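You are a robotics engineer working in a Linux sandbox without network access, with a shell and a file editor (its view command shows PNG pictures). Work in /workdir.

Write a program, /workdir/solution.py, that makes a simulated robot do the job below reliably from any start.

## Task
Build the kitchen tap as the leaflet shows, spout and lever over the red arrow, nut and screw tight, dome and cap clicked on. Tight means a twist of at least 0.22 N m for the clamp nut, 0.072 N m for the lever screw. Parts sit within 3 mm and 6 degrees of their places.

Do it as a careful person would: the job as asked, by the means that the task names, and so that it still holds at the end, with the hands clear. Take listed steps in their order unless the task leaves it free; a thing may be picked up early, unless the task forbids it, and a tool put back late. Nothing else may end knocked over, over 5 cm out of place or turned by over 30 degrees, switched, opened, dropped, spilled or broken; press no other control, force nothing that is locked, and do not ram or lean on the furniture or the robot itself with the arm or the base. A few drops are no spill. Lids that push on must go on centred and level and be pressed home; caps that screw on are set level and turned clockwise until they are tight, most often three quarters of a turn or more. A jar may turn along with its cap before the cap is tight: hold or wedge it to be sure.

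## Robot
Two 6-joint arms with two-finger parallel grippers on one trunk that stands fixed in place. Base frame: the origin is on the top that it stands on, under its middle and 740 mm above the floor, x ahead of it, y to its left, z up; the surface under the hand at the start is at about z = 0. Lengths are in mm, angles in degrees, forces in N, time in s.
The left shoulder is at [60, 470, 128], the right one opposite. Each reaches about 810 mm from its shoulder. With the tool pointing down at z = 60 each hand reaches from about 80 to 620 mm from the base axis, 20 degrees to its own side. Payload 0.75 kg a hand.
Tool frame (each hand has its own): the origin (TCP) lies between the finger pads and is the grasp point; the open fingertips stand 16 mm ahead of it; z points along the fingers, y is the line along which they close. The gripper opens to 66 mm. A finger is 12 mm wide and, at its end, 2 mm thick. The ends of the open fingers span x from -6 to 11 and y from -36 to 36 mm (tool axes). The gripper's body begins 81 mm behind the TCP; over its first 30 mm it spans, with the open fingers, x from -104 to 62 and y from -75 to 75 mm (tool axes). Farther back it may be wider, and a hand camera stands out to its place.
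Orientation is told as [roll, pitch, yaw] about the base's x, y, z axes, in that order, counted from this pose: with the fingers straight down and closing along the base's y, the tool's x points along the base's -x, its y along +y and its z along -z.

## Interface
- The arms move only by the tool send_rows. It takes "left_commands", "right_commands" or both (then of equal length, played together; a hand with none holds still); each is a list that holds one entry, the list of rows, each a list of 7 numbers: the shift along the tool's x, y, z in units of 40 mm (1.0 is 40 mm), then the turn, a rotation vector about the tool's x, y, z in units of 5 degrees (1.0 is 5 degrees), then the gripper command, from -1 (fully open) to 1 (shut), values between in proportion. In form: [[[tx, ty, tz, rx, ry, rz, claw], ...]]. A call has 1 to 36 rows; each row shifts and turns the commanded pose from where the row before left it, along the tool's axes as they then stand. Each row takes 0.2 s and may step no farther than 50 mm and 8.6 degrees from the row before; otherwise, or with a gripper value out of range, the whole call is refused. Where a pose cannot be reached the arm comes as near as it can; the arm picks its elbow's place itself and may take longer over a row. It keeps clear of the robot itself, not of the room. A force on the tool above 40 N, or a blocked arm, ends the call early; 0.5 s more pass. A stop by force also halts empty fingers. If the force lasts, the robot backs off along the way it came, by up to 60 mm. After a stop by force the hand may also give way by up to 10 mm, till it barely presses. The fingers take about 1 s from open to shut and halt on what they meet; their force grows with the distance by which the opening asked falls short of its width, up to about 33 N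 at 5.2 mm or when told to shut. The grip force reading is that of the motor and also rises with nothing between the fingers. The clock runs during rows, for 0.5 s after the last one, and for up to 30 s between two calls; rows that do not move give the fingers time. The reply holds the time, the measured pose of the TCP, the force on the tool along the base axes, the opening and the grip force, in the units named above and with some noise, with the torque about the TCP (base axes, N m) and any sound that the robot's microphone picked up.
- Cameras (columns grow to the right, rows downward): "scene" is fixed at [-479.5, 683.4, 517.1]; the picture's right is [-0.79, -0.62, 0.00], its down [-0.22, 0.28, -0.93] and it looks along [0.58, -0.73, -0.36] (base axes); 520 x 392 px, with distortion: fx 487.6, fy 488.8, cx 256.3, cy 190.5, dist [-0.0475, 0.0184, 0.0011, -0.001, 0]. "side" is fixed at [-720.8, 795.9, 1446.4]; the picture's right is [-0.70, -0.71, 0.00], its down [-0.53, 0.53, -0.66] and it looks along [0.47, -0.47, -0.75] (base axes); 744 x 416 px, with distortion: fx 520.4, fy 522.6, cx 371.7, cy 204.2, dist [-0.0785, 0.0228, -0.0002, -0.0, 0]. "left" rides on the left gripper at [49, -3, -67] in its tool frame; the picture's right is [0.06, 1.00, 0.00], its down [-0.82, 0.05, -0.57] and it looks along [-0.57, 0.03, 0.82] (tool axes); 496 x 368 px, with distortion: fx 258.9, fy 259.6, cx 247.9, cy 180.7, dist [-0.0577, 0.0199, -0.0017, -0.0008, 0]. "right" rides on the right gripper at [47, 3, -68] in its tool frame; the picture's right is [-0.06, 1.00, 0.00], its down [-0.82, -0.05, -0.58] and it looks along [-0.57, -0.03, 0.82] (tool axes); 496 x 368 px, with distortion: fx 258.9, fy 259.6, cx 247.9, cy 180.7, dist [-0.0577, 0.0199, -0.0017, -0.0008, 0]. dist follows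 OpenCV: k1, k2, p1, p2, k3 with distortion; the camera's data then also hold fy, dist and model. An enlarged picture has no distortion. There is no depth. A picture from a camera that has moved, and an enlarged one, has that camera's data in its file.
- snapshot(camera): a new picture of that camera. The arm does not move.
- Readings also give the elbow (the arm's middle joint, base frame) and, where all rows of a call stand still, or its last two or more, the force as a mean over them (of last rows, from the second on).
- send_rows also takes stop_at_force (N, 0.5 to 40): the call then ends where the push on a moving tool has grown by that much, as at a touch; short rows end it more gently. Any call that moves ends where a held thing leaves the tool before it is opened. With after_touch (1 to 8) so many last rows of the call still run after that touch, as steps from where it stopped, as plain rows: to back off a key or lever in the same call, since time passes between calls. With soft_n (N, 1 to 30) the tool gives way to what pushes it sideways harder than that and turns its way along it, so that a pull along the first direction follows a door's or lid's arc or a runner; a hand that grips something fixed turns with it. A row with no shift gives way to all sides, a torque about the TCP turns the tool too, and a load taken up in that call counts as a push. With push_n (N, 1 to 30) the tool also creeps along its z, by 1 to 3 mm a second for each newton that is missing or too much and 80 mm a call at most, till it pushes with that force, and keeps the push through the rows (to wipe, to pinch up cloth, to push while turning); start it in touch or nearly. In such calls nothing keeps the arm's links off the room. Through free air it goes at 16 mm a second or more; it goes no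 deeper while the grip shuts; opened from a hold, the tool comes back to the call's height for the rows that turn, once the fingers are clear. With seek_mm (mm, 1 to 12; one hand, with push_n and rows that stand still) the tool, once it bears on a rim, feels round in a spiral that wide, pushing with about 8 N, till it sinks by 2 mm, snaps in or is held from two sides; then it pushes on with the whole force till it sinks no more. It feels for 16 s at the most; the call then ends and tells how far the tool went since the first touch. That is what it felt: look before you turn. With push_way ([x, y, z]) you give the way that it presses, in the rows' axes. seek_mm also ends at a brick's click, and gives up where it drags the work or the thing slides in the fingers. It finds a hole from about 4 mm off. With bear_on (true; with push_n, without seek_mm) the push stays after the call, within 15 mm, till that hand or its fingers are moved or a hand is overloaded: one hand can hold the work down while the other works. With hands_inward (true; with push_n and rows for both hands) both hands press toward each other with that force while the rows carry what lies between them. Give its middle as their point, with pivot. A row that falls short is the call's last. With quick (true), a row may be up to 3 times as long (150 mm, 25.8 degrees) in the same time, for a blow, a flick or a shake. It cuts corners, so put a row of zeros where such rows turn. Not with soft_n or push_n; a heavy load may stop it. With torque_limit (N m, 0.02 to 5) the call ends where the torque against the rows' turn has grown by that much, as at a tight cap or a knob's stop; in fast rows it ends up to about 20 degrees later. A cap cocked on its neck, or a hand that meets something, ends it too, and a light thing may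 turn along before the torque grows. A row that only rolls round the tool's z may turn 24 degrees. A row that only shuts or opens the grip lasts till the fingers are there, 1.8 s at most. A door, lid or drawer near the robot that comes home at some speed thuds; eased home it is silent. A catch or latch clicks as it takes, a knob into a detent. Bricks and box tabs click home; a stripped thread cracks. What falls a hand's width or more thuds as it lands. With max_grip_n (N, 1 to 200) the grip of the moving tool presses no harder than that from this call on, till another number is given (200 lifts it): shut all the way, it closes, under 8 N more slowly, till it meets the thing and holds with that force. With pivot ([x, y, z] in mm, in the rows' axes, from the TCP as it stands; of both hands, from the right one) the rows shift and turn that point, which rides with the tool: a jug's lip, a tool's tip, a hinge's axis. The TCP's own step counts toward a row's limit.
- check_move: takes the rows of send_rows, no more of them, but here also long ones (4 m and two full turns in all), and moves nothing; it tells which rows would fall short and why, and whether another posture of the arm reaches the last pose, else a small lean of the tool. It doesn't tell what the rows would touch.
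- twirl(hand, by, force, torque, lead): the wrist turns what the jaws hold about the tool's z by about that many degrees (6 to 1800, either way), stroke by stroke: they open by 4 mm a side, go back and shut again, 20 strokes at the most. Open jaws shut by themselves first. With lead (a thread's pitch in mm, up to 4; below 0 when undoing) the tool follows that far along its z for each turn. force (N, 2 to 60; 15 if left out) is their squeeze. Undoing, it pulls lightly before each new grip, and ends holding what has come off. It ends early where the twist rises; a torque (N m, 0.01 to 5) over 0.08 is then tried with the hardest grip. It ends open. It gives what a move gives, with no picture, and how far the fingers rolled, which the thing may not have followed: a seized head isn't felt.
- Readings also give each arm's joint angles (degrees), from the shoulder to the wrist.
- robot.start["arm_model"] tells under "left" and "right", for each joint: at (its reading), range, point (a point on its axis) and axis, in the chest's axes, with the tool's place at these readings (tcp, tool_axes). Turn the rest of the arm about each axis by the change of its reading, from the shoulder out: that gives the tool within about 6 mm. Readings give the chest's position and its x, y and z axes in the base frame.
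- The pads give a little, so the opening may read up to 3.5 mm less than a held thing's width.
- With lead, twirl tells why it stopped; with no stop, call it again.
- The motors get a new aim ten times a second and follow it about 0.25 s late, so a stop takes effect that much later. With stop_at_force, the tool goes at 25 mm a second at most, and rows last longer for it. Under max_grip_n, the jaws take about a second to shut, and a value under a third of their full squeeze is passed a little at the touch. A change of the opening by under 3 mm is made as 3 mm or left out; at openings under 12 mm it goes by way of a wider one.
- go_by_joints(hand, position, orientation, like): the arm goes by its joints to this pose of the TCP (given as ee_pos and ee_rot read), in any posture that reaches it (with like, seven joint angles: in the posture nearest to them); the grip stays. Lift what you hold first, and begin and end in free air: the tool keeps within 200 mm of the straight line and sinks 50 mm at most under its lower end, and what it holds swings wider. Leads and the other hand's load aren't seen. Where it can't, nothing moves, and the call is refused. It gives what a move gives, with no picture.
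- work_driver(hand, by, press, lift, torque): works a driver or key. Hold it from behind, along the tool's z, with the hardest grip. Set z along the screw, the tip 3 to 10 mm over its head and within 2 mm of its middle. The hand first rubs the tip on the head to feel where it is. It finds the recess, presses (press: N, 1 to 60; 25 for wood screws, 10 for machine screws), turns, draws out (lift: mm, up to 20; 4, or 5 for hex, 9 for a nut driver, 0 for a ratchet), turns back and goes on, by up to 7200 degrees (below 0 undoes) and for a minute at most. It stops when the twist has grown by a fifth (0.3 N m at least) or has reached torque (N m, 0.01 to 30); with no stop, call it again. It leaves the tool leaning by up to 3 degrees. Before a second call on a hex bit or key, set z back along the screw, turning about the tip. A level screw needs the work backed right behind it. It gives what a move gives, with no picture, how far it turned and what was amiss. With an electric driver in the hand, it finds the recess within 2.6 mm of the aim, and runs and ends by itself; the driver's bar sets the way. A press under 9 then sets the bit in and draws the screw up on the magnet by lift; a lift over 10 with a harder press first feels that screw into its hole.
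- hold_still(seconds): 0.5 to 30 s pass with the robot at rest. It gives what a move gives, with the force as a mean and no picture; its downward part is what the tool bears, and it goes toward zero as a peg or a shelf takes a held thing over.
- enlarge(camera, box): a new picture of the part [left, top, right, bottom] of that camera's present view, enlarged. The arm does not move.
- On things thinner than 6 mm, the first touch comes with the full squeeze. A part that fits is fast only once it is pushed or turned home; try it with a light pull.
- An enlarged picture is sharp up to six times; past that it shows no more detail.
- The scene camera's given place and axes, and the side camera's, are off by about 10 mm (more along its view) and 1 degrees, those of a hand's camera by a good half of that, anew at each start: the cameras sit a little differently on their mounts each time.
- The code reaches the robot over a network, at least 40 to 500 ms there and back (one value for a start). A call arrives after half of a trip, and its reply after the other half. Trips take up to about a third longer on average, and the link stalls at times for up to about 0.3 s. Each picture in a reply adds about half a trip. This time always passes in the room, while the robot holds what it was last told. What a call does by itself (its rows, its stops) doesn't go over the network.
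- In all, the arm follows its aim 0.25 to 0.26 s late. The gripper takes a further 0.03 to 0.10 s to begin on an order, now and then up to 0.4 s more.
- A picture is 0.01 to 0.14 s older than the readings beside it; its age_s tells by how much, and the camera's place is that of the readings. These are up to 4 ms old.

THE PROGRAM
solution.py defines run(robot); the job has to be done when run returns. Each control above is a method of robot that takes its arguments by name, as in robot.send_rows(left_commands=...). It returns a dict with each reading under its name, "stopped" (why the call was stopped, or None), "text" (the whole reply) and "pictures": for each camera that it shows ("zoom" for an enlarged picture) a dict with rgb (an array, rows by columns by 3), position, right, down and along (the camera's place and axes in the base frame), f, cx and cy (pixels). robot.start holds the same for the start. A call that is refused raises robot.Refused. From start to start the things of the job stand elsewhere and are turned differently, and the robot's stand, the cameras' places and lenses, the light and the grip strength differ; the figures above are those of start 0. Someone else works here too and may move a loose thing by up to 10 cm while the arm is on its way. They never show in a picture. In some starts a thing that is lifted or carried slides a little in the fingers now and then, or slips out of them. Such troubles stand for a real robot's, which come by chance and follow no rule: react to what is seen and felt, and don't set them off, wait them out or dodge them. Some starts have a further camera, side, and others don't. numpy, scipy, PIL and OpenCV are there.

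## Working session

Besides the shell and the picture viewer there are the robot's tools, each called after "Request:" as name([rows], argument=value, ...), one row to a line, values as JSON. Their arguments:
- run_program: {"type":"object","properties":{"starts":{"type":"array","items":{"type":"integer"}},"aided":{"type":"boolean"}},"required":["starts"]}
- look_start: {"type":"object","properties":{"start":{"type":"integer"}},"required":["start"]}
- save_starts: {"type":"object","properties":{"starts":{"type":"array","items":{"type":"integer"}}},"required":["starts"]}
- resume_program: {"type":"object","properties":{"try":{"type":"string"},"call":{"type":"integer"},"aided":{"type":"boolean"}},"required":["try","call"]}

Start 0 reads:
clock: 0.0
left_ee_pos: [339.6, 103.2, 266.5]
left_ee_rot: [0.7, 0.4, 0.1]
left_force: [1.0, 0.4, 0.7]
left_moment: [0.01, 0.0, -0.01]
left_width: 65.9
left_grasp_force: 0.0
left_joint angles: [52.7, 24.3, 0.0, 48.3, 0.0, 108.2, 52.7]
left_elbow: [168.0, 328.9, 377.2]
right_ee_pos: [309.7, -172.6, 267.5]
right_ee_rot: [-0.6, 0.5, 0.1]
right_force: [0.3, -0.2, 0.2]
right_moment: [0.01, -0.05, -0.03]
right_width: 65.9
right_grasp_force: 0.1
right_joint angles: [50.0, 6.8, 0.0, 73.9, 0.0, 100.1, 49.9]
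right_elbow: [120.9, -396.9, 418.9]
chest position: [0.0, 0.1, 128.0]
chest axes: [[1.0, 0.0004, 0.0], [-0.0004, 1.0, 0.0], [0.0, 0.0, 1.0]]
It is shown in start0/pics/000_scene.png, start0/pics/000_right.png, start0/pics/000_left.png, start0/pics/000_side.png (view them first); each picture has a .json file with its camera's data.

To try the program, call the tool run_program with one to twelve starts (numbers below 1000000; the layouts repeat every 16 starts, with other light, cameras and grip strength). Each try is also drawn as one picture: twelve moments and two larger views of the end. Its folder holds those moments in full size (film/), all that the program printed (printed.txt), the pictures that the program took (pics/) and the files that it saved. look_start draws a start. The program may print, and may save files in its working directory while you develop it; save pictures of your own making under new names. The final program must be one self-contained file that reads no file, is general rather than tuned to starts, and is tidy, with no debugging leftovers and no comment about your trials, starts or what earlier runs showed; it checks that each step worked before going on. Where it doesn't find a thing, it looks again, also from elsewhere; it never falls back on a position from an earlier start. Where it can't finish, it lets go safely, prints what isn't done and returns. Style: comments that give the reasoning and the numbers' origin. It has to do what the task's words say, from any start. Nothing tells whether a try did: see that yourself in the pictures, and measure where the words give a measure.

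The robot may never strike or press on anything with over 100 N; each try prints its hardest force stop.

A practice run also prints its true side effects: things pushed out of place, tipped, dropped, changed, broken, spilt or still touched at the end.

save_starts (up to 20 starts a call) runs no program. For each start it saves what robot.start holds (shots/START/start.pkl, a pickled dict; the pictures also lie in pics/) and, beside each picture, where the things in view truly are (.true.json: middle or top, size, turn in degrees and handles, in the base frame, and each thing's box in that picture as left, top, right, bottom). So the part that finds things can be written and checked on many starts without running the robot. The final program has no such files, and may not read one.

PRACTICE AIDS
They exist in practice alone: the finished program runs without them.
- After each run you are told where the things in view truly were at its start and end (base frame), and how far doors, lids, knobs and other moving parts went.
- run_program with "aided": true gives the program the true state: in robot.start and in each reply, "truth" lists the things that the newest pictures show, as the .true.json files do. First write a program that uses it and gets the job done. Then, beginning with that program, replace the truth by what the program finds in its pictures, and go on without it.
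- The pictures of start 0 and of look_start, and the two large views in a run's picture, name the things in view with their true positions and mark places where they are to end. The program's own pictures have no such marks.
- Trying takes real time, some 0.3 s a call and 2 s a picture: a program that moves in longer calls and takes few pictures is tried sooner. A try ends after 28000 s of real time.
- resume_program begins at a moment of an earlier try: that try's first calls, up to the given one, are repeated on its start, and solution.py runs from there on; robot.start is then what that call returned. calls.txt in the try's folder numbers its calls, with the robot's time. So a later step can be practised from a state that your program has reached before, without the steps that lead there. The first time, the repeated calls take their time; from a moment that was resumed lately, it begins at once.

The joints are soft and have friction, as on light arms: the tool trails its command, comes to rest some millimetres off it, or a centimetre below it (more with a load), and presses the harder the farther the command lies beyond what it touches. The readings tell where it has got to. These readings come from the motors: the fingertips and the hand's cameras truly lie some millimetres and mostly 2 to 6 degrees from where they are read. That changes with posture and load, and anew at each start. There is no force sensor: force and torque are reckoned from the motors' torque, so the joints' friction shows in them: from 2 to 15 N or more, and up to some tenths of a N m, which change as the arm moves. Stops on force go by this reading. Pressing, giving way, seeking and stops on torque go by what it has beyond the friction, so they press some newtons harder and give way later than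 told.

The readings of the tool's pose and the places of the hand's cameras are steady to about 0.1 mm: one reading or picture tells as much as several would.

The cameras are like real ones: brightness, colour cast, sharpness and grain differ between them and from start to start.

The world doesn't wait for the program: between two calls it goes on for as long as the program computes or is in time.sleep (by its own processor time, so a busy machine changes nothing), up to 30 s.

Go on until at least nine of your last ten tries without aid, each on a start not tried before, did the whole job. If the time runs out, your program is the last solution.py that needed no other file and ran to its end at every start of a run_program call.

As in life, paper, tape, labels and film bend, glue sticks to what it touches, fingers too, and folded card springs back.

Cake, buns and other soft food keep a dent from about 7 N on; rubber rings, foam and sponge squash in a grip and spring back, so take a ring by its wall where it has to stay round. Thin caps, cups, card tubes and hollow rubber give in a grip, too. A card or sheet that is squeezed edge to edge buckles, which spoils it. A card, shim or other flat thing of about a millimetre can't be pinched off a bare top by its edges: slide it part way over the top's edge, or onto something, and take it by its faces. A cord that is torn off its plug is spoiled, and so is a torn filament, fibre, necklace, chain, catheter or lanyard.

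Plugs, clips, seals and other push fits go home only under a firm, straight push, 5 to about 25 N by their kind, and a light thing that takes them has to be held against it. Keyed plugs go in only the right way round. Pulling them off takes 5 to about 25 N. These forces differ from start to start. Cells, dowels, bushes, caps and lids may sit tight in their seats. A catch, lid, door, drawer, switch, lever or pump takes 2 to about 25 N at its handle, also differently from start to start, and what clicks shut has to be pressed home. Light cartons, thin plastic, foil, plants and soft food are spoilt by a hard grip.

```bash
cd /workdir && ls -laR . | head -50 && cat start0/pics/*.json | head -150
```

```text
.:
total 16
drwxr-xr-x  4 agent agent 4096 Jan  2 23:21 .
drwxr-xr-x 22 root  root  4096 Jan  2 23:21 ..
drwxr-xr-x  2 agent agent 4096 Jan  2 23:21 pics
drwxr-xr-x  3 agent agent 4096 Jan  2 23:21 start0

./pics:
total 8
drwxr-xr-x 2 agent agent 4096 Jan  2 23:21 .
drwxr-xr-x 4 agent agent 4096 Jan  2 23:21 ..

./start0:
total 12
drwxr-xr-x 3 agent agent 4096 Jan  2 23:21 .
drwxr-xr-x 4 agent agent 4096 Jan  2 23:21 ..
drwxr-xr-x 2 agent agent 4096 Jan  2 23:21 pics

./start0/pics:
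total 1360
drwxr-xr-x 2 agent agent   4096 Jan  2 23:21 .
drwxr-xr-x 3 agent agent   4096 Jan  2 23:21 ..
-rw-r--r-- 1 agent agent    273 Jan  1  1970 000_left.json
-rw-r--r-- 1 agent agent 255063 Jan  1  1970 000_left.png
-rw-r--r-- 1 agent agent    276 Jan  1  1970 000_right.json
-rw-r--r-- 1 agent agent 221554 Jan  1  1970 000_right.png
-rw-r--r-- 1 agent agent    275 Jan  1  1970 000_scene.json
-rw-r--r-- 1 agent agent 355481 Jan  1  1970 000_scene.png
-rw-r--r-- 1 agent agent    274 Jan  1  1970 000_side.json
-rw-r--r-- 1 agent agent 525335 Jan  1  1970 000_side.png
{"position": [291.1, 99.0, 333.4], "right": [-0.0616, 0.998, 0.0128], "down": [0.8213, 0.0433, 0.5688], "along": [0.5672, 0.0455, -0.8224], "f": 258.9, "cx": 247.9, "cy": 180.7, "fy": 259.6, "dist": [-0.0577, 0.0199, -0.0017, -0.0008, 0], "model": "radial", "age_s": 0.102}{"position": [263.8, -168.7, 336.1], "right": [0.0575, 0.9983, -0.0102], "down": [0.822, -0.0415, 0.5678], "along": [0.5665, -0.0411, -0.823], "f": 258.9, "cx": 247.9, "cy": 180.7, "fy": 259.6, "dist": [-0.0577, 0.0199, -0.0017, -0.0008, 0], "model": "radial", "age_s": 0.112}{"position": [-479.5, 683.4, 517.1], "right": [-0.7868, -0.6172, 0.0], "down": [-0.2227, 0.2839, -0.9326], "along": [0.5756, -0.7338, -0.3608], "f": 487.6, "cx": 256.3, "cy": 190.5, "fy": 488.8, "dist": [-0.0475, 0.0184, 0.0011, -0.001, 0], "model": "radial", "age_s": 0.099}{"position": [-720.8, 795.9, 1446.4], "right": [-0.7023, -0.7119, 0.0], "down": [-0.5326, 0.5254, -0.6635], "along": [0.4724, -0.466, -0.7481], "f": 520.4, "cx": 371.7, "cy": 204.2, "fy": 522.6, "dist": [-0.0785, 0.0228, -0.0002, -0.0, 0], "model": "radial", "age_s": 0.108}
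```

View /workdir/start0/pics/000_scene.png

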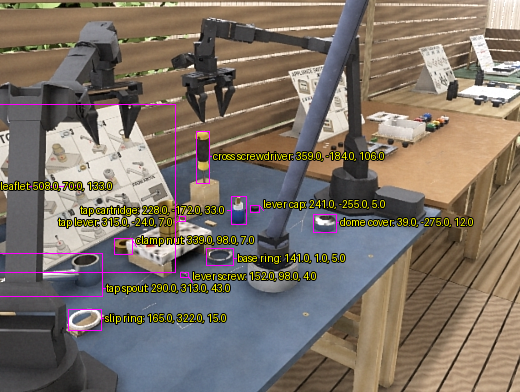

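View /workdir/start0/pics/000_right.png

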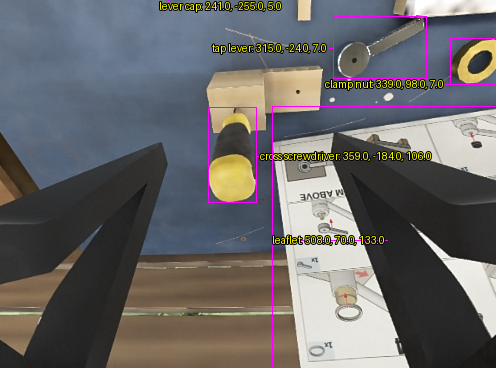

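View /workdir/start0/pics/000_left.png

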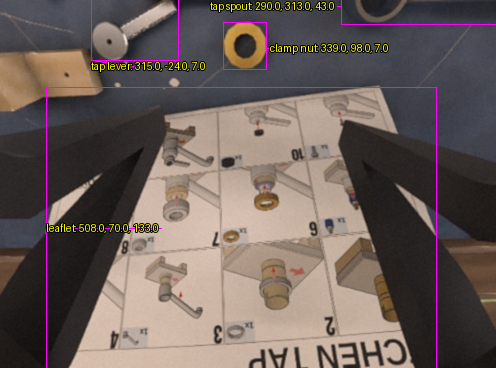

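View /workdir/start0/pics/000_side.png

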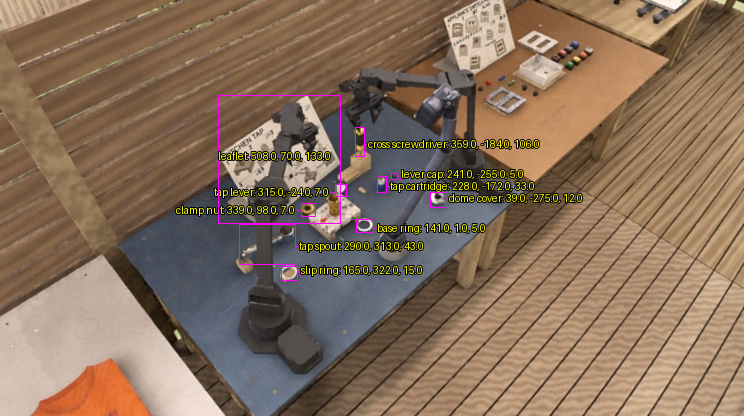

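Request:
save_starts(starts=[0,1,2,3,4,5,6,7,8,9,10,11,12,13,14,15])

```text
shots/0: start.pkl, pics/000_scene.true.json, pics/000_right.true.json, pics/000_left.true.json, pics/000_side.true.json
shots/1: start.pkl, pics/000_scene.true.json, pics/000_right.true.json, pics/000_left.true.json, pics/000_side.true.json
shots/2: start.pkl, pics/000_scene.true.json, pics/000_right.true.json, pics/000_left.true.json, pics/000_side.true.json
shots/3: start.pkl, pics/000_scene.true.json, pics/000_right.true.json, pics/000_left.true.json, pics/000_side.true.json
shots/4: start.pkl, pics/000_scene.true.json, pics/000_right.true.json, pics/000_left.true.json, pics/000_side.true.json
shots/5: start.pkl, pics/000_scene.true.json, pics/000_right.true.json, pics/000_left.true.json, pics/000_side.true.json
shots/6: start.pkl, pics/000_scene.true.json, pics/000_right.true.json, pics/000_left.true.json, pics/000_side.true.json
shots/7: start.pkl, pics/000_scene.true.json, pics/000_right.true.json, pics/000_left.true.json, pics/000_side.true.json
shots/8: start.pkl, pics/000_scene.true.json, pics/000_right.true.json, pics/000_left.true.json, pics/000_side.true.json
shots/9: start.pkl, pics/000_scene.true.json, pics/000_right.true.json, pics/000_left.true.json, pics/000_side.true.json
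shots/10: start.pkl, pics/000_scene.true.json, pics/000_right.true.json, pics/000_left.true.json, pics/000_side.true.json
shots/11: start.pkl, pics/000_scene.true.json, pics/000_right.true.json, pics/000_left.true.json, pics/000_side.true.json
shots/12: start.pkl, pics/000_scene.true.json, pics/000_right.true.json, pics/000_left.true.json, pics/000_side.true.json
shots/13: start.pkl, pics/000_scene.true.json, pics/000_right.true.json, pics/000_left.true.json, pics/000_side.true.json
shots/14: start.pkl, pics/000_scene.true.json, pics/000_right.true.json, pics/000_left.true.json, pics/000_side.true.json
shots/15: start.pkl, pics/000_scene.true.json, pics/000_right.true.json, pics/000_left.true.json, pics/000_side.true.json
```

```bash
cd /workdir && nproc; free -g; python3 -V; python3 -c "import numpy, scipy, cv2, PIL; print(numpy.__version__, scipy.__version__, cv2.__version__, PIL.__version__)"; pip list 2>/dev/null
```

```text
2
               total        used        free      shared  buff/cache   available
Mem:               3           0           3           0           0           3
Swap:              0           0           0
Python 3.13.15
2.3.5 1.16.1 4.12.0 12.3.0
```

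```bash
cd /workdir && ls shots/0 shots/0/pics; cat shots/0/pics/000_side.true.json; echo; python3 -c "
import pickle
d=pickle.load(open('shots/0/start.pkl','rb'))
for k,v in d.items():
    if k=='pictures':
        for c,p in v.items():
            print(c,{a:(b if a!='rgb' else (b.shape,b.dtype)) for a,b in p.items()})
    else: print(k,v)
"
```

```text
shots/0:
pics
start.pkl

shots/0/pics:
000_left.json
000_left.png
000_left.true.json
000_right.json
000_right.png
000_right.true.json
000_scene.json
000_scene.png
000_scene.true.json
000_side.json
000_side.png
000_side.true.json
{"time_s": 0.0, "things": [{"name": "base ring", "centre": [141.0, 1.0, 5.0], "size": [54.0, 54.0, 10.0], "yaw": -170.0, "tilt": 0, "foot_top_z": [0.0, 10.0], "box": [356, 219, 373, 232]}, {"name": "tap spout", "centre": [290.0, 313.0, 43.0], "size": [216.0, 50.0, 85.0], "yaw": -90.0, "tilt": 0, "foot_top_z": [0.0, 86.0], "box": [239, 224, 295, 264]}, {"name": "slip ring", "centre": [165.0, 322.0, 15.0], "size": [50.0, 50.0, 5.0], "yaw": -89.0, "tilt": 0, "foot_top_z": [12.0, 17.0], "box": [281, 266, 297, 280]}, {"name": "tap cartridge", "centre": [228.0, -172.0, 33.0], "size": [38.0, 35.0, 66.0], "yaw": -131.0, "tilt": 0, "foot_top_z": [0.0, 66.0], "box": [377, 176, 386, 192]}, {"name": "tap lever", "centre": [315.0, -24.0, 7.0], "size": [103.0, 37.0, 18.0], "yaw": -67.0, "tilt": 6, "foot_top_z": [-7.0, 22.0], "box": [335, 184, 346, 196]}, {"name": "clamp nut", "centre": [339.0, 98.0, 7.0], "size": [47.0, 47.0, 14.0], "yaw": 77.0, "tilt": 0, "foot_top_z": [0.0, 14.0], "box": [301, 203, 315, 216]}, {"name": "dome cover", "centre": [39.0, -275.0, 12.0], "size": [54.0, 54.0, 25.0], "yaw": 120.0, "tilt": 0, "foot_top_z": [0.0, 25.0], "box": [430, 192, 445, 207]}, {"name": "lever screw", "centre":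 [152.0, 98.0, 4.0], "size": [9.0, 9.0, 18.0], "yaw": -6.0, "tilt": 79, "foot_top_z": [-3.0, 10.0]}, {"name": "lever cap", "centre": [241.0, -255.0, 5.0], "size": [22.0, 22.0, 10.0], "yaw": 145.0, "tilt": 0, "foot_top_z": [0.0, 11.0], "box": [391, 173, 397, 179]}, {"name": "cross screwdriver", "centre": [359.0, -184.0, 106.0], "size": [204.0, 34.0, 31.0], "yaw": 92.0, "tilt": 88, "foot_top_z": [4.0, 209.0], "handles": [[360.0, -187.0, 163.0]], "box": [355, 127, 364, 156]}, {"name": "leaflet", "centre": [508.0, 70.0, 133.0], "size": [420.0, 193.0, 265.0], "yaw": -84.0, "tilt": 0, "foot_top_z": [0.0, 265.0], "box": [218, 95, 340, 223]}]}
stopped None
text clock: 0.0
left_ee_pos: [339.6, 103.2, 266.5]
left_ee_rot: [0.7, 0.4, 0.1]
left_force: [1.0, 0.4, 0.7]
left_moment: [0.01, 0.0, -0.01]
left_width: 65.9
left_grasp_force: 0.0
left_joint angles: [52.7, 24.3, 0.0, 48.3, 0.0, 108.2, 52.7]
left_elbow: [168.0, 328.9, 377.2]
right_ee_pos: [309.7, -172.6, 267.5]
right_ee_rot: [-0.6, 0.5, 0.1]
right_force: [0.3, -0.2, 0.2]
right_moment: [0.01, -0.05, -0.03]
right_width: 65.9
right_grasp_force: 0.1
right_joint angles: [50.0, 6.8, 0.0, 73.9, 0.0, 100.1, 49.9]
right_elbow: [120.9, -396.9, 418.9]
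chest position: [0.0, 0.1, 128.0]
chest axes: [[1.0, 0.0004, 0.0], [-0.0004, 1.0, 0.0], [0.0, 0.0, 1.0]]
clock 0.0
left_ee_pos [339.6, 103.2, 266.5]
left_ee_rot [0.7, 0.4, 0.1]
left_force [1.0, 0.4, 0.7]
left_moment [0.01, 0.0, -0.01]
left_width 65.9
left_grasp_force 0.0
left_joint angles [52.7, 24.3, 0.0, 48.3, 0.0, 108.2, 52.7]
left_elbow [168.0, 328.9, 377.2]
right_ee_pos [309.7, -172.6, 267.5]
right_ee_rot [-0.6, 0.5, 0.1]
right_force [0.3, -0.2, 0.2]
right_moment [0.01, -0.05, -0.03]
right_width 65.9
right_grasp_force 0.1
right_joint angles [50.0, 6.8, 0.0, 73.9, 0.0, 100.1, 49.9]
right_elbow [120.9, -396.9, 418.9]
chest position [0.0, 0.1, 128.0]
chest axes [[1.0, 0.0004, 0.0], [-0.0004, 1.0, 0.0], [0.0, 0.0, 1.0]]
scene {'position': array([-479.5,  683.4,  517.1]), 'right': array([-0.7868, -0.6172,  0.    ]), 'down': array([-0.2227,  0.2839, -0.9326]), 'along': array([ 0.5756, -0.7338, -0.3608]), 'f': 487.6, 'cx': 256.3, 'cy': 190.5, 'fy': 488.8, 'dist': array([-0.0475,  0.0184,  0.0011, -0.001 ,  0.    ]), 'model': 'radial', 'age_s': 0.099, 'rgb': ((392, 520, 3), dtype('uint8'))}
right {'position': array([ 263.8, -168.7,  336.1]), 'right': array([ 0.0575,  0.9983, -0.0102]), 'down': array([ 0.822 , -0.0415,  0.5678]), 'along': array([ 0.5665, -0.0411, -0.823 ]), 'f': 258.9, 'cx': 247.9, 'cy': 180.7, 'fy': 259.6, 'dist': array([-0.0577,  0.0199, -0.0017, -0.0008,  0.    ]), 'model': 'radial', 'age_s': 0.112, 'rgb': ((368, 496, 3), dtype('uint8'))}
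left {'position': array([291.1,  99. , 333.4]), 'right': array([-0.0616,  0.998 ,  0.0128]), 'down': array([0.8213, 0.0433, 0.5688]), 'along': array([ 0.5672,  0.0455, -0.8224]), 'f': 258.9, 'cx': 247.9, 'cy': 180.7, 'fy': 259.6, 'dist': array([-0.0577,  0.0199, -0.0017, -0.0008,  0.    ]), 'model': 'radial', 'age_s': 0.102, 'rgb': ((368, 496, 3), dtype('uint8'))}
side {'position': array([-720.8,  795.9, 1446.4]), 'right': array([-0.7023, -0.7119,  0.    ]), 'down': array([-0.5326,  0.5254, -0.6635]), 'along': array([ 0.4724, -0.466 , -0.7481]), 'f': 520.4, 'cx': 371.7, 'cy': 204.2, 'fy': 522.6, 'dist': array([-0.0785,  0.0228, -0.0002, -0.    ,  0.    ]), 'model': 'radial', 'age_s': 0.108, 'rgb': ((416, 744, 3), dtype('uint8'))}
arm_model {'left': {'at': [52.71, 24.31, 0.0, 48.35, -0.03, 108.16, 52.69], 'range': [[-175.0, 175.0], [-104.0, 70.0], [0.0, 0.0], [2.0, 178.0], [-175.0, 175.0], [-105.0, 126.0], [-175.0, 175.0]], 'point': [[60.0, 470.0, -48.0], [60.0, 470.0, 0.0], [60.0, 470.0, 0.0], [167.7, 328.6, 248.9], [283.3, 176.7, 308.5], [341.2, 100.7, 338.4], [340.3, 102.0, 233.6]], 'axis': [[0.0, 0.0, -1.0], [0.7956, 0.6058, 0.0], [0.0, 0.0, 0.0], [0.7956, 0.6058, 0.0], [-0.5783, 0.7594, -0.2981], [0.7955, 0.6059, 0.0005], [0.0083, -0.0117, 0.9999]], 'slides': [False, False, False, False, False, False, False], 'tcp': [339.6, 103.1, 138.6], 'tool_axes': [[-1.0, -0.0007, 0.0075], [-0.0006, 0.9999, 0.0117], [-0.0075, 0.0117, -0.9999]]}, 'right': {'at': [49.98, 6.8, 0.0, 73.93, 0.02, 100.06, 49.86], 'range': [[-175.0, 175.0], [-104.0, 70.0], [0.0, 0.0], [2.0, 178.0], [-175.0, 175.0], [-105.0, 126.0], [-175.0, 175.0]], 'point': [[60.0, -470.0, -48.0], [60.0, -470.0, 0.0], [60.0, -470.0, 0.0], [120.9, -397.5, 290.9], [247.8, -246.4, 323.1], [311.3, -170.8, 339.2], [310.3, -171.9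, 234.5]], 'axis': [[0.0, 0.0, 1.0], [-0.7658, 0.6431, 0.0], [0.0, 0.0, 0.0], [-0.7658, 0.6431, 0.0], [0.6347, 0.7558, 0.1611], [-0.7658, 0.6431, 0.0003], [-0.0091, -0.0104, -0.9999]], 'slides': [False, False, False, False, False, False, False], 'tcp': [309.5, -172.9, 139.5], 'tool_axes': [[-1.0, -0.0013, 0.0083], [-0.0014, 0.9999, -0.0103], [-0.0083, -0.0104, -0.9999]]}}
```

```bash
cd /workdir && cat > /tmp/a.py <<'E'
import pickle,json,glob
for s in range(16):
    th={}
    for f in glob.glob(f'shots/{s}/pics/*.true.json'):
        for t in json.load(open(f))['things']: th[t['name']]=t
    d=pickle.load(open(f'shots/{s}/start.pkl','rb'))
    print('---',s,list(d['pictures']),d['left_ee_pos'],d['right_ee_pos'],d['chest position'], d['pictures']['scene']['position'], d['pictures']['scene']['f'], d['pictures']['left']['f'])
    for n,t in sorted(th.items()): print('  ',n,t.get('centre'),t['size'],t['yaw'],t['tilt'],t['foot_top_z'],t.get('handles',''), {k:v for k,v in t.items() if k not in ('name','centre','size','yaw','tilt','foot_top_z','handles','box')})
E
python3 /tmp/a.py
```

```text
--- 0 ['scene', 'right', 'left', 'side'] [339.6, 103.2, 266.5] [309.7, -172.6, 267.5] [0.0, 0.1, 128.0] [-479.5  683.4  517.1] 487.6 258.9
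   base ring [141.0, 1.0, 5.0] [54.0, 54.0, 10.0] -170.0 0 [0.0, 10.0]  {}
   clamp nut [339.0, 98.0, 7.0] [47.0, 47.0, 14.0] 77.0 0 [0.0, 14.0]  {}
   cross screwdriver [359.0, -184.0, 106.0] [204.0, 34.0, 31.0] 92.0 88 [4.0, 209.0] [[360.0, -187.0, 163.0]] {}
   dome cover [39.0, -275.0, 12.0] [54.0, 54.0, 25.0] 120.0 0 [0.0, 25.0]  {}
   leaflet [508.0, 70.0, 133.0] [420.0, 193.0, 265.0] -84.0 0 [0.0, 265.0]  {}
   lever cap [241.0, -255.0, 5.0] [22.0, 22.0, 10.0] 145.0 0 [0.0, 11.0]  {}
   lever screw [152.0, 98.0, 4.0] [9.0, 9.0, 18.0] -6.0 79 [-3.0, 10.0]  {}
   slip ring [165.0, 322.0, 15.0] [50.0, 50.0, 5.0] -89.0 0 [12.0, 17.0]  {}
   tap cartridge [228.0, -172.0, 33.0] [38.0, 35.0, 66.0] -131.0 0 [0.0, 66.0]  {}
   tap lever [315.0, -24.0, 7.0] [103.0, 37.0, 18.0] -67.0 6 [-7.0, 22.0]  {}
   tap spout [290.0, 313.0, 43.0] [216.0, 50.0, 85.0] -90.0 0 [0.0, 86.0]  {}
--- 1 ['scene', 'right', 'left', 'side'] [263.8, 122.3, 303.8] [329.7, -130.4, 267.4] [0.2, -0.1, 127.9] [-417.  -563.9  536.8] 481.1 258.9
   base ring [449.0, 60.0, 5.0] [54.0, 54.0, 10.0] -21.0 0 [0.0, 10.0]  {}
   clamp nut [355.0, -299.0, 7.0] [47.0, 47.0, 14.0] -101.0 0 [0.0, 14.0]  {}
   cross screwdriver [459.0, -184.0, 106.0] [204.0, 34.0, 31.0] 92.0 88 [4.0, 209.0] [[460.0, -187.0, 163.0]] {}
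   dome cover [86.0, -201.0, 12.0] [54.0, 54.0, 25.0] 132.0 0 [0.0, 25.0]  {}
   leaflet [651.0, 108.0, 133.0] [420.0, 193.0, 265.0] -91.0 0 [0.0, 265.0]  {}
   lever cap [319.0, -86.0, 5.0] [22.0, 22.0, 10.0] -43.0 0 [0.0, 11.0]  {}
   lever screw [198.0, -181.0, 3.0] [9.0, 9.0, 18.0] -96.0 80 [-4.0, 11.0]  {}
   slip ring [265.0, 320.0, 15.0] [50.0, 50.0, 5.0] -90.0 0 [12.0, 17.0]  {}
   tap cartridge [244.0, -265.0, 33.0] [38.0, 35.0, 66.0] 59.0 0 [0.0, 66.0]  {}
   tap lever [430.0, -74.0, 7.0] [103.0, 37.0, 18.0] 36.0 6 [-7.0, 22.0]  {}
   tap spout [414.0, 252.0, 28.0] [216.0, 50.0, 85.0] 42.0 14 [-39.0, 95.0]  {}
--- 2 ['scene', 'right', 'left', 'side'] [319.3, 154.4, 267.4] [305.1, -179.7, 267.3] [0.1, -0.1, 128.0] [-613.5  818.   642.1] 505.6 258.9
   base ring [159.0, 105.0, 5.0] [54.0, 54.0, 10.0] 6.0 0 [0.0, 10.0]  {}
   clamp nut [383.0, -225.0, 7.0] [47.0, 47.0, 14.0] 61.0 0 [0.0, 14.0]  {}
   cross screwdriver [459.0, -185.0, 106.0] [204.0, 34.0, 31.0] 92.0 88 [4.0, 209.0] [[459.0, -187.0, 163.0]] {}
   dome cover [211.0, -181.0, 12.0] [54.0, 54.0, 25.0] -175.0 0 [0.0, 25.0]  {}
   leaflet [625.0, 129.0, 133.0] [420.0, 193.0, 265.0] -84.0 0 [0.0, 265.0]  {}
   lever cap [455.0, -282.0, 5.0] [22.0, 22.0, 10.0] 128.0 0 [0.0, 11.0]  {}
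   lever screw [300.0, 176.0, 4.0] [9.0, 9.0, 18.0] 25.0 79 [-3.0, 10.0]  {}
   slip ring [265.0, 320.0, 15.0] [50.0, 50.0, 5.0] -90.0 0 [12.0, 17.0]  {}
   tap cartridge [409.0, -65.0, 33.0] [38.0, 35.0, 66.0] 70.0 0 [0.0, 66.0]  {}
   tap lever [295.0, -122.0, 7.0] [103.0, 37.0, 18.0] 66.0 6 [-7.0, 22.0]  {}
   tap spout [444.0, 126.0, 28.0] [216.0, 50.0, 85.0] -96.0 14 [-39.0, 95.0]  {}
--- 3 ['scene', 'right', 'left', 'side'] [285.5, 54.5, 266.7] [302.4, -185.3, 267.9] [0.1, 0.1, 128.0] [ 423.3 -802.3  451.7] 486.4 258.9
   base ring [215.0, -122.0, 5.0] [54.0, 54.0, 10.0] -74.0 0 [0.0, 10.0]  {}
   clamp nut [261.0, -264.0, 7.0] [47.0, 47.0, 14.0] -49.0 0 [0.0, 14.0]  {}
   cross screwdriver [409.0, -235.0, 106.0] [204.0, 34.0, 31.0] 92.0 88 [4.0, 209.0] [[409.0, -237.0, 163.0]] {}
   dome cover [159.0, -267.0, 12.0] [54.0, 54.0, 25.0] 29.0 0 [0.0, 25.0]  {}
   leaflet [606.0, 102.0, 133.0] [420.0, 193.0, 265.0] -91.0 0 [0.0, 265.0]  {}
   lever cap [173.0, -32.0, 5.0] [22.0, 22.0, 10.0] -104.0 0 [0.0, 11.0]  {}
   lever screw [459.0, -76.0, 3.0] [9.0, 9.0, 18.0] -22.0 80 [-4.0, 11.0]  {}
   slip ring [215.0, 270.0, 15.0] [50.0, 50.0, 5.0] -90.0 0 [12.0, 17.0]  {}
   tap cartridge [496.0, -186.0, 33.0] [38.0, 35.0, 66.0] -130.0 0 [0.0, 66.0]  {}
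   tap lever [361.0, -100.0, 7.0] [103.0, 37.0, 18.0] -176.0 6 [-7.0, 22.0]  {}
   tap spout [373.0, 119.0, 28.0] [216.0, 50.0, 85.0] 158.0 14 [-39.0, 95.0]  {}
--- 4 ['scene', 'right', 'left', 'side'] [312.5, 168.2, 266.8] [317.2, -159.4, 292.3] [-0.0, -0.0, 128.0] [-479.6  655.3  425.6] 445.7 258.9
   base ring [98.0, 230.0, 5.0] [54.0, 54.0, 10.0] 92.0 0 [0.0, 10.0]  {}
   clamp nut [149.0, -127.0, 7.0] [47.0, 47.0, 14.0] -101.0 0 [0.0, 14.0]  {}
   cross screwdriver [409.0, -235.0, 106.0] [204.0, 34.0, 31.0] 92.0 88 [4.0, 209.0] [[409.0, -237.0, 163.0]] {}
   dome cover [57.0, -249.0, 12.0] [54.0, 54.0, 25.0] 126.0 0 [0.0, 25.0]  {}
   leaflet [611.0, 69.0, 133.0] [420.0, 193.0, 265.0] -86.0 0 [0.0, 265.0]  {}
   lever cap [369.0, -105.0, 5.0] [22.0, 22.0, 10.0] 169.0 0 [0.0, 11.0]  {}
   slip ring [215.0, 270.0, 15.0] [50.0, 50.0, 5.0] -90.0 0 [12.0, 17.0]  {}
   tap cartridge [193.0, 91.0, 33.0] [38.0, 35.0, 66.0] -93.0 0 [0.0, 66.0]  {}
   tap lever [295.0, -158.0, 9.0] [103.0, 37.0, 18.0] 119.0 0 [0.0, 18.0]  {}
   tap spout [349.0, 307.0, 28.0] [216.0, 50.0, 85.0] -32.0 14 [-39.0, 95.0]  {}
--- 5 ['scene', 'right', 'left', 'side'] [341.8, 96.3, 267.2] [323.8, -143.3, 266.5] [0.0, 0.2, 128.1] [ 145.4 1213.1  505.3] 505.6 258.9
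   base ring [145.0, 248.0, 5.0] [54.0, 54.0, 10.0] -130.0 0 [0.0, 10.0]  {}
   clamp nut [446.0, -4.0, 7.0] [47.0, 47.0, 14.0] 159.0 0 [0.0, 14.0]  {}
   cross screwdriver [459.0, -234.0, 106.0] [204.0, 34.0, 31.0] 92.0 88 [4.0, 209.0] [[460.0, -237.0, 163.0]] {}
   dome cover [195.0, -57.0, 12.0] [54.0, 54.0, 25.0] 98.0 0 [0.0, 25.0]  {}
   leaflet [638.0, 114.0, 133.0] [420.0, 193.0, 265.0] -97.0 0 [0.0, 265.0]  {}
   lever cap [204.0, -339.0, 5.0] [22.0, 22.0, 10.0] -2.0 0 [0.0, 11.0]  {}
   slip ring [265.0, 270.0, 15.0] [50.0, 50.0, 5.0] -90.0 0 [12.0, 17.0]  {}
   tap cartridge [255.0, -250.0, 33.0] [38.0, 35.0, 66.0] -59.0 0 [0.0, 66.0]  {}
   tap lever [383.0, -240.0, 7.0] [103.0, 37.0, 18.0] 83.0 6 [-7.0, 22.0]  {}
   tap spout [409.0, 275.0, 43.0] [216.0, 50.0, 85.0] -77.0 0 [0.0, 86.0]  {}
--- 6 ['scene', 'right', 'left', 'side'] [319.2, 152.7, 268.3] [329.7, -129.5, 266.0] [-0.1, 0.1, 128.0] [-300.7 1500.6  717.6] 505.6 258.9
   base ring [119.0, 128.0, 5.0] [54.0, 54.0, 10.0] -37.0 0 [0.0, 10.0]  {}
   clamp nut [416.0, -362.0, 7.0] [47.0, 47.0, 14.0] 153.0 0 [0.0, 14.0]  {}
   cross screwdriver [459.0, -184.0, 106.0] [204.0, 34.0, 31.0] 92.0 88 [4.0, 209.0] [[460.0, -187.0, 163.0]] {}
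   dome cover [568.0, -224.0, 12.0] [54.0, 54.0, 25.0] -119.0 0 [0.0, 25.0]  {}
   leaflet [616.0, 127.0, 133.0] [420.0, 193.0, 265.0] -96.0 0 [0.0, 265.0]  {}
   lever cap [330.0, 178.0, 5.0] [22.0, 22.0, 10.0] -17.0 0 [0.0, 11.0]  {}
   lever screw [276.0, 205.0, 3.0] [9.0, 9.0, 18.0] 160.0 80 [-4.0, 11.0]  {}
   slip ring [270.0, 320.0, 15.0] [50.0, 50.0, 5.0] -88.0 0 [12.0, 17.0]  {}
   tap cartridge [250.0, -169.0, 33.0] [38.0, 35.0, 66.0] 174.0 0 [0.0, 66.0]  {}
   tap lever [90.0, -310.0, 7.0] [103.0, 37.0, 18.0] -64.0 6 [-7.0, 22.0]  {}
   tap spout [425.0, 263.0, 28.0] [216.0, 50.0, 85.0] -81.0 14 [-39.0, 95.0]  {}
--- 7 ['scene', 'right', 'left', 'side'] [264.4, 121.0, 292.5] [335.2, -115.4, 266.3] [0.1, 0.0, 128.0] [ 218.5 -843.3  493.6] 441.1 258.9
   base ring [422.0, 100.0, 5.0] [54.0, 54.0, 10.0] 107.0 0 [0.0, 10.0]  {}
   clamp nut [276.0, -249.0, 7.0] [47.0, 47.0, 14.0] 71.0 0 [0.0, 14.0]  {}
   cross screwdriver [409.0, -235.0, 106.0] [204.0, 34.0, 31.0] 92.0 88 [4.0, 209.0] [[409.0, -237.0, 163.0]] {}
   dome cover [145.0, -238.0, 12.0] [54.0, 54.0, 25.0] -166.0 0 [0.0, 25.0]  {}
   leaflet [588.0, 155.0, 133.0] [420.0, 193.0, 265.0] -86.0 0 [0.0, 265.0]  {}
   lever cap [399.0, -21.0, 5.0] [22.0, 22.0, 10.0] 118.0 0 [0.0, 11.0]  {}
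   lever screw [429.0, -336.0, 3.0] [9.0, 9.0, 18.0] 94.0 80 [-4.0, 11.0]  {}
   slip ring [215.0, 270.0, 15.0] [50.0, 50.0, 5.0] -90.0 0 [12.0, 17.0]  {}
   tap cartridge [117.0, -25.0, 33.0] [38.0, 35.0, 66.0] -177.0 0 [0.0, 66.0]  {}
   tap lever [497.0, -147.0, 7.0] [103.0, 37.0, 18.0] 73.0 6 [-7.0, 22.0]  {}
   tap spout [340.0, 263.0, 43.0] [216.0, 50.0, 85.0] -90.0 0 [0.0, 86.0]  {}
--- 8 ['scene', 'right', 'left', 'side'] [282.1, 68.9, 266.7] [306.5, -177.9, 267.3] [0.1, 0.1, 128.1] [ 356.1 -920.1  418. ] 434.3 258.9
   base ring [185.0, 371.0, 5.0] [54.0, 54.0, 10.0] -116.0 0 [0.0, 10.0]  {}
   clamp nut [282.0, -297.0, 7.0] [47.0, 47.0, 14.0] -177.0 0 [0.0, 14.0]  {}
   cross screwdriver [409.0, -234.0, 106.0] [204.0, 34.0, 31.0] 92.0 88 [4.0, 209.0] [[410.0, -237.0, 163.0]] {}
   dome cover [118.0, -218.0, 12.0] [54.0, 54.0, 25.0] -14.0 0 [0.0, 25.0]  {}
   leaflet [577.0, 125.0, 133.0] [420.0, 193.0, 265.0] -81.0 0 [0.0, 265.0]  {}
   lever cap [222.0, -132.0, 5.0] [22.0, 22.0, 10.0] 86.0 0 [0.0, 11.0]  {}
   lever screw [276.0, -121.0, 3.0] [9.0, 9.0, 18.0] -121.0 80 [-4.0, 11.0]  {}
   slip ring [215.0, 270.0, 15.0] [50.0, 50.0, 5.0] -90.0 0 [12.0, 17.0]  {}
   tap cartridge [161.0, 48.0, 33.0] [38.0, 35.0, 66.0] 1.0 0 [0.0, 66.0]  {}
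   tap lever [264.0, -418.0, 7.0] [103.0, 37.0, 18.0] 121.0 6 [-7.0, 22.0]  {}
   tap spout [333.0, 209.0, 28.0] [216.0, 50.0, 85.0] 90.0 14 [-39.0, 95.0]  {}
--- 9 ['scene', 'right', 'left', 'side'] [303.2, 184.3, 267.7] [281.8, -67.8, 266.9] [-0.0, 0.1, 128.1] [481.4 859.  512.7] 439.3 258.9
   base ring [292.0, 344.0, 5.0] [54.0, 54.0, 10.0] -173.0 0 [0.0, 10.0]  {}
   clamp nut [175.0, -65.0, 7.0] [47.0, 47.0, 14.0] -102.0 0 [0.0, 14.0]  {}
   cross screwdriver [409.0, -185.0, 106.0] [204.0, 34.0, 31.0] 92.0 88 [4.0, 209.0] [[409.0, -187.0, 163.0]] {}
   dome cover [155.0, -220.0, 12.0] [54.0, 54.0, 25.0] 180.0 0 [0.0, 25.0]  {}
   leaflet [550.0, 299.0, 133.0] [420.0, 193.0, 265.0] -81.0 0 [0.0, 265.0]  {}
   lever cap [493.0, -64.0, 5.0] [22.0, 22.0, 10.0] -9.0 0 [0.0, 11.0]  {}
   lever screw [113.0, 9.0, 3.0] [9.0, 9.0, 18.0] -95.0 80 [-4.0, 11.0]  {}
   slip ring [210.0, 318.0, 15.0] [50.0, 50.0, 5.0] -96.0 0 [12.0, 17.0]  {}
   tap cartridge [132.0, 116.0, 33.0] [38.0, 35.0, 66.0] 13.0 0 [0.0, 66.0]  {}
   tap lever [260.0, -263.0, 7.0] [103.0, 37.0, 18.0] 161.0 6 [-7.0, 22.0]  {}
   tap spout [343.0, 174.0, 28.0] [216.0, 50.0, 85.0] 99.0 14 [-39.0, 95.0]  {}
--- 10 ['scene', 'right', 'left', 'side'] [338.5, 104.9, 267.2] [294.8, -197.3, 298.5] [0.2, -0.1, 128.0] [  451.  -1229.2   602.5] 505.6 258.9
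   base ring [82.0, 176.0, 5.0] [54.0, 54.0, 10.0] -64.0 0 [0.0, 10.0]  {}
   clamp nut [72.0, -114.0, 7.0] [47.0, 47.0, 14.0] 96.0 0 [0.0, 14.0]  {}
   cross screwdriver [409.0, -234.0, 106.0] [204.0, 34.0, 31.0] 92.0 88 [4.0, 209.0] [[410.0, -237.0, 163.0]] {}
   dome cover [503.0, -299.0, 12.0] [54.0, 54.0, 25.0] -162.0 0 [0.0, 25.0]  {}
   leaflet [606.0, 30.0, 133.0] [420.0, 193.0, 265.0] -93.0 0 [0.0, 265.0]  {}
   lever cap [357.0, -112.0, 5.0] [22.0, 22.0, 10.0] -165.0 0 [0.0, 11.0]  {}
   lever screw [306.0, -267.0, 3.0] [9.0, 9.0, 18.0] -46.0 80 [-4.0, 11.0]  {}
   slip ring [215.0, 270.0, 15.0] [50.0, 50.0, 5.0] -90.0 0 [12.0, 17.0]  {}
   tap cartridge [303.0, -216.0, 33.0] [38.0, 35.0, 66.0] 23.0 0 [0.0, 66.0]  {}
   tap lever [49.0, -270.0, 7.0] [103.0, 37.0, 18.0] -100.0 6 [-7.0, 22.0]  {}
   tap spout [417.0, 39.0, 28.0] [216.0, 50.0, 85.0] 97.0 14 [-39.0, 95.0]  {}
--- 11 ['scene', 'right', 'left', 'side'] [294.1, 198.4, 267.7] [341.8, -94.2, 265.7] [0.0, -0.1, 128.0] [ 519.2 -760.4  549.9] 423.5 258.9
   base ring [137.0, 196.0, 5.0] [54.0, 54.0, 10.0] 18.0 0 [0.0, 10.0]  {}
   clamp nut [341.0, 22.0, 7.0] [47.0, 47.0, 14.0] 124.0 0 [0.0, 14.0]  {}
   cross screwdriver [359.0, -184.0, 106.0] [204.0, 34.0, 31.0] 92.0 88 [4.0, 209.0] [[360.0, -187.0, 163.0]] {}
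   dome cover [100.0, -11.0, 12.0] [54.0, 54.0, 25.0] -22.0 0 [0.0, 25.0]  {}
   leaflet [531.0, 196.0, 133.0] [420.0, 193.0, 265.0] -84.0 0 [0.0, 265.0]  {}
   lever cap [520.0, -71.0, 5.0] [22.0, 22.0, 10.0] -133.0 0 [0.0, 11.0]  {}
   lever screw [448.0, -108.0, 3.0] [9.0, 9.0, 18.0] 2.0 80 [-4.0, 11.0]  {}
   slip ring [165.0, 320.0, 15.0] [50.0, 50.0, 5.0] -90.0 0 [12.0, 17.0]  {}
   tap cartridge [328.0, 216.0, 33.0] [38.0, 35.0, 66.0] -160.0 0 [0.0, 66.0]  {}
   tap lever [94.0, -293.0, 7.0] [103.0, 37.0, 18.0] 159.0 6 [-7.0, 22.0]  {}
   tap spout [280.0, 373.0, 43.0] [216.0, 50.0, 85.0] -114.0 16 [-12.0, 97.0]  {}
--- 12 ['scene', 'right', 'left', 'side'] [321.2, 151.0, 267.9] [332.7, -122.9, 266.8] [-0.2, -0.0, 128.0] [-433.8  515.3  554.1] 505.6 258.9
   base ring [155.0, 192.0, 5.0] [54.0, 54.0, 10.0] 0.0 0 [0.0, 10.0]  {}
   clamp nut [366.0, -356.0, 7.0] [47.0, 47.0, 14.0] -152.0 0 [0.0, 14.0]  {}
   cross screwdriver [409.0, -234.0, 106.0] [204.0, 34.0, 31.0] 92.0 88 [4.0, 209.0] [[410.0, -237.0, 163.0]] {}
   dome cover [217.0, -118.0, 12.0] [54.0, 54.0, 25.0] 3.0 0 [0.0, 25.0]  {}
   leaflet [596.0, 130.0, 133.0] [420.0, 193.0, 265.0] -83.0 0 [0.0, 265.0]  {}
   lever cap [345.0, -255.0, 5.0] [22.0, 22.0, 10.0] -147.0 0 [0.0, 11.0]  {}
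   lever screw [195.0, -7.0, 3.0] [9.0, 9.0, 18.0] 70.0 80 [-4.0, 11.0]  {}
   slip ring [215.0, 270.0, 15.0] [50.0, 50.0, 5.0] -90.0 0 [12.0, 17.0]  {}
   tap cartridge [426.0, 117.0, 33.0] [38.0, 35.0, 66.0] 22.0 0 [0.0, 66.0]  {}
   tap lever [397.0, -16.0, 7.0] [103.0, 37.0, 18.0] 29.0 6 [-7.0, 22.0]  {}
   tap spout [340.0, 263.0, 43.0] [216.0, 50.0, 85.0] -90.0 0 [0.0, 86.0]  {}
--- 13 ['scene', 'right', 'left', 'side'] [327.2, 137.0, 267.5] [310.2, -172.0, 267.8] [0.1, 0.1, 127.9] [-401.9 -574.1  567.7] 493.3 258.9
   base ring [297.0, 250.0, 5.0] [54.0, 54.0, 10.0] 124.0 0 [0.0, 10.0]  {}
   clamp nut [513.0, -104.0, 7.0] [47.0, 47.0, 14.0] -47.0 0 [0.0, 14.0]  {}
   cross screwdriver [409.0, -235.0, 106.0] [204.0, 34.0, 31.0] 92.0 88 [4.0, 209.0] [[409.0, -237.0, 163.0]] {}
   dome cover [168.0, -186.0, 12.0] [54.0, 54.0, 25.0] 150.0 0 [0.0, 25.0]  {}
   leaflet [580.0, 179.0, 133.0] [420.0, 193.0, 265.0] -97.0 0 [0.0, 265.0]  {}
   lever cap [224.0, -369.0, 5.0] [22.0, 22.0, 10.0] -132.0 0 [0.0, 11.0]  {}
   lever screw [190.0, 36.0, 3.0] [9.0, 9.0, 18.0] -28.0 80 [-4.0, 11.0]  {}
   slip ring [215.0, 270.0, 15.0] [50.0, 50.0, 5.0] -90.0 0 [12.0, 17.0]  {}
   tap cartridge [483.0, -234.0, 33.0] [38.0, 35.0, 66.0] 167.0 0 [0.0, 66.0]  {}
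   tap lever [298.0, -121.0, 9.0] [103.0, 37.0, 18.0] 133.0 0 [0.0, 18.0]  {}
   tap spout [400.0, 134.0, 28.0] [216.0, 50.0, 85.0] 97.0 14 [-39.0, 95.0]  {}
--- 14 ['scene', 'right', 'left', 'side'] [340.1, 100.6, 266.6] [314.5, -162.3, 267.6] [-0.2, 0.1, 128.0] [184.7 756.4 519.5] 396.4 258.9
   base ring [154.0, 236.0, 5.0] [54.0, 54.0, 10.0] -32.0 0 [0.0, 10.0]  {}
   clamp nut [359.0, 25.0, 7.0] [47.0, 47.0, 14.0] -128.0 0 [0.0, 14.0]  {}
   cross screwdriver [409.0, -234.0, 106.0] [204.0, 34.0, 31.0] 92.0 88 [4.0, 209.0] [[410.0, -237.0, 163.0]] {}
   dome cover [246.0, -144.0, 12.0] [54.0, 54.0, 25.0] -114.0 0 [0.0, 25.0]  {}
   leaflet [604.0, 63.0, 133.0] [420.0, 193.0, 265.0] -93.0 0 [0.0, 265.0]  {}
   lever cap [402.0, -53.0, 5.0] [22.0, 22.0, 10.0] -5.0 0 [0.0, 11.0]  {}
   lever screw [469.0, -13.0, 3.0] [9.0, 9.0, 18.0] 173.0 80 [-4.0, 11.0]  {}
   slip ring [215.0, 270.0, 15.0] [50.0, 50.0, 5.0] -90.0 0 [12.0, 17.0]  {}
   tap cartridge [166.0, -90.0, 33.0] [38.0, 35.0, 66.0] 78.0 0 [0.0, 66.0]  {}
   tap lever [317.0, -387.0, 7.0] [103.0, 37.0, 18.0] 74.0 6 [-7.0, 22.0]  {}
   tap spout [400.0, 183.0, 28.0] [216.0, 50.0, 85.0] 83.0 14 [-39.0, 95.0]  {}
--- 15 ['scene', 'right', 'left', 'side'] [286.7, 48.1, 266.9] [310.0, -281.5, 329.1] [-0.0, -0.1, 128.1] [  28.1 -895.   521.4] 487.7 258.9
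   base ring [379.0, 204.0, 5.0] [54.0, 54.0, 10.0] 154.0 0 [0.0, 10.0]  {}
   clamp nut [377.0, -58.0, 7.0] [47.0, 47.0, 14.0] -143.0 0 [0.0, 14.0]  {}
   cross screwdriver [409.0, -235.0, 106.0] [204.0, 34.0, 31.0] 92.0 88 [4.0, 209.0] [[409.0, -237.0, 163.0]] {}
   dome cover [184.0, -150.0, 12.0] [54.0, 54.0, 25.0] -42.0 0 [0.0, 25.0]  {}
   leaflet [611.0, 25.0, 133.0] [420.0, 193.0, 265.0] -90.0 0 [0.0, 265.0]  {}
   lever cap [218.0, -428.0, 5.0] [22.0, 22.0, 10.0] -45.0 0 [0.0, 11.0]  {}
   lever screw [345.0, -210.0, 3.0] [9.0, 9.0, 18.0] -63.0 80 [-4.0, 11.0]  {}
   slip ring [215.0, 270.0, 15.0] [50.0, 50.0, 5.0] -90.0 0 [12.0, 17.0]  {}
   tap cartridge [476.0, -57.0, 33.0] [38.0, 35.0, 66.0] 79.0 0 [0.0, 66.0]  {}
   tap lever [452.0, -377.0, 7.0] [103.0, 37.0, 18.0] 178.0 6 [-7.0, 22.0]  {}
   tap spout [63.0, 210.0, 28.0] [216.0, 50.0, 85.0] -124.0 14 [-39.0, 95.0]  {}
```

```bash
cd /workdir && mkdir -p v && cat > /tmp/b.py <<'E'
import pickle,numpy as np,cv2
for cam in ['scene','side','left','right']:
    ims=[]
    for s in range(16):
        d=pickle.load(open(f'shots/{s}/start.pkl','rb'))
        im=d['pictures'][cam]['rgb'][:,:,::-1].copy()
        cv2.putText(im,str(s),(5,20),0,0.7,(0,0,255),2)
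        ims.append(im)
    print([i.shape for i in ims])
    cv2.imwrite(f'v/all_{cam}.png',np.vstack([np.hstack(ims[i*4:i*4+4]) for i in range(4)]))
E
python3 /tmp/b.py
```

```text
[(392, 520, 3), (392, 520, 3), (392, 520, 3), (392, 520, 3), (392, 520, 3), (392, 520, 3), (392, 520, 3), (392, 520, 3), (392, 520, 3), (392, 520, 3), (392, 520, 3), (392, 520, 3), (392, 520, 3), (392, 520, 3), (392, 520, 3), (392, 520, 3)]
[(416, 744, 3), (416, 744, 3), (416, 744, 3), (416, 744, 3), (416, 744, 3), (416, 744, 3), (416, 744, 3), (416, 744, 3), (416, 744, 3), (416, 744, 3), (416, 744, 3), (416, 744, 3), (416, 744, 3), (416, 744, 3), (416, 744, 3), (416, 744, 3)]
[(368, 496, 3), (368, 496, 3), (368, 496, 3), (368, 496, 3), (368, 496, 3), (368, 496, 3), (368, 496, 3), (368, 496, 3), (368, 496, 3), (368, 496, 3), (368, 496, 3), (368, 496, 3), (368, 496, 3), (368, 496, 3), (368, 496, 3), (368, 496, 3)]
[(368, 496, 3), (368, 496, 3), (368, 496, 3), (368, 496, 3), (368, 496, 3), (368, 496, 3), (368, 496, 3), (368, 496, 3), (368, 496, 3), (368, 496, 3), (368, 496, 3), (368, 496, 3), (368, 496, 3), (368, 496, 3), (368, 496, 3), (368, 496, 3)]
```

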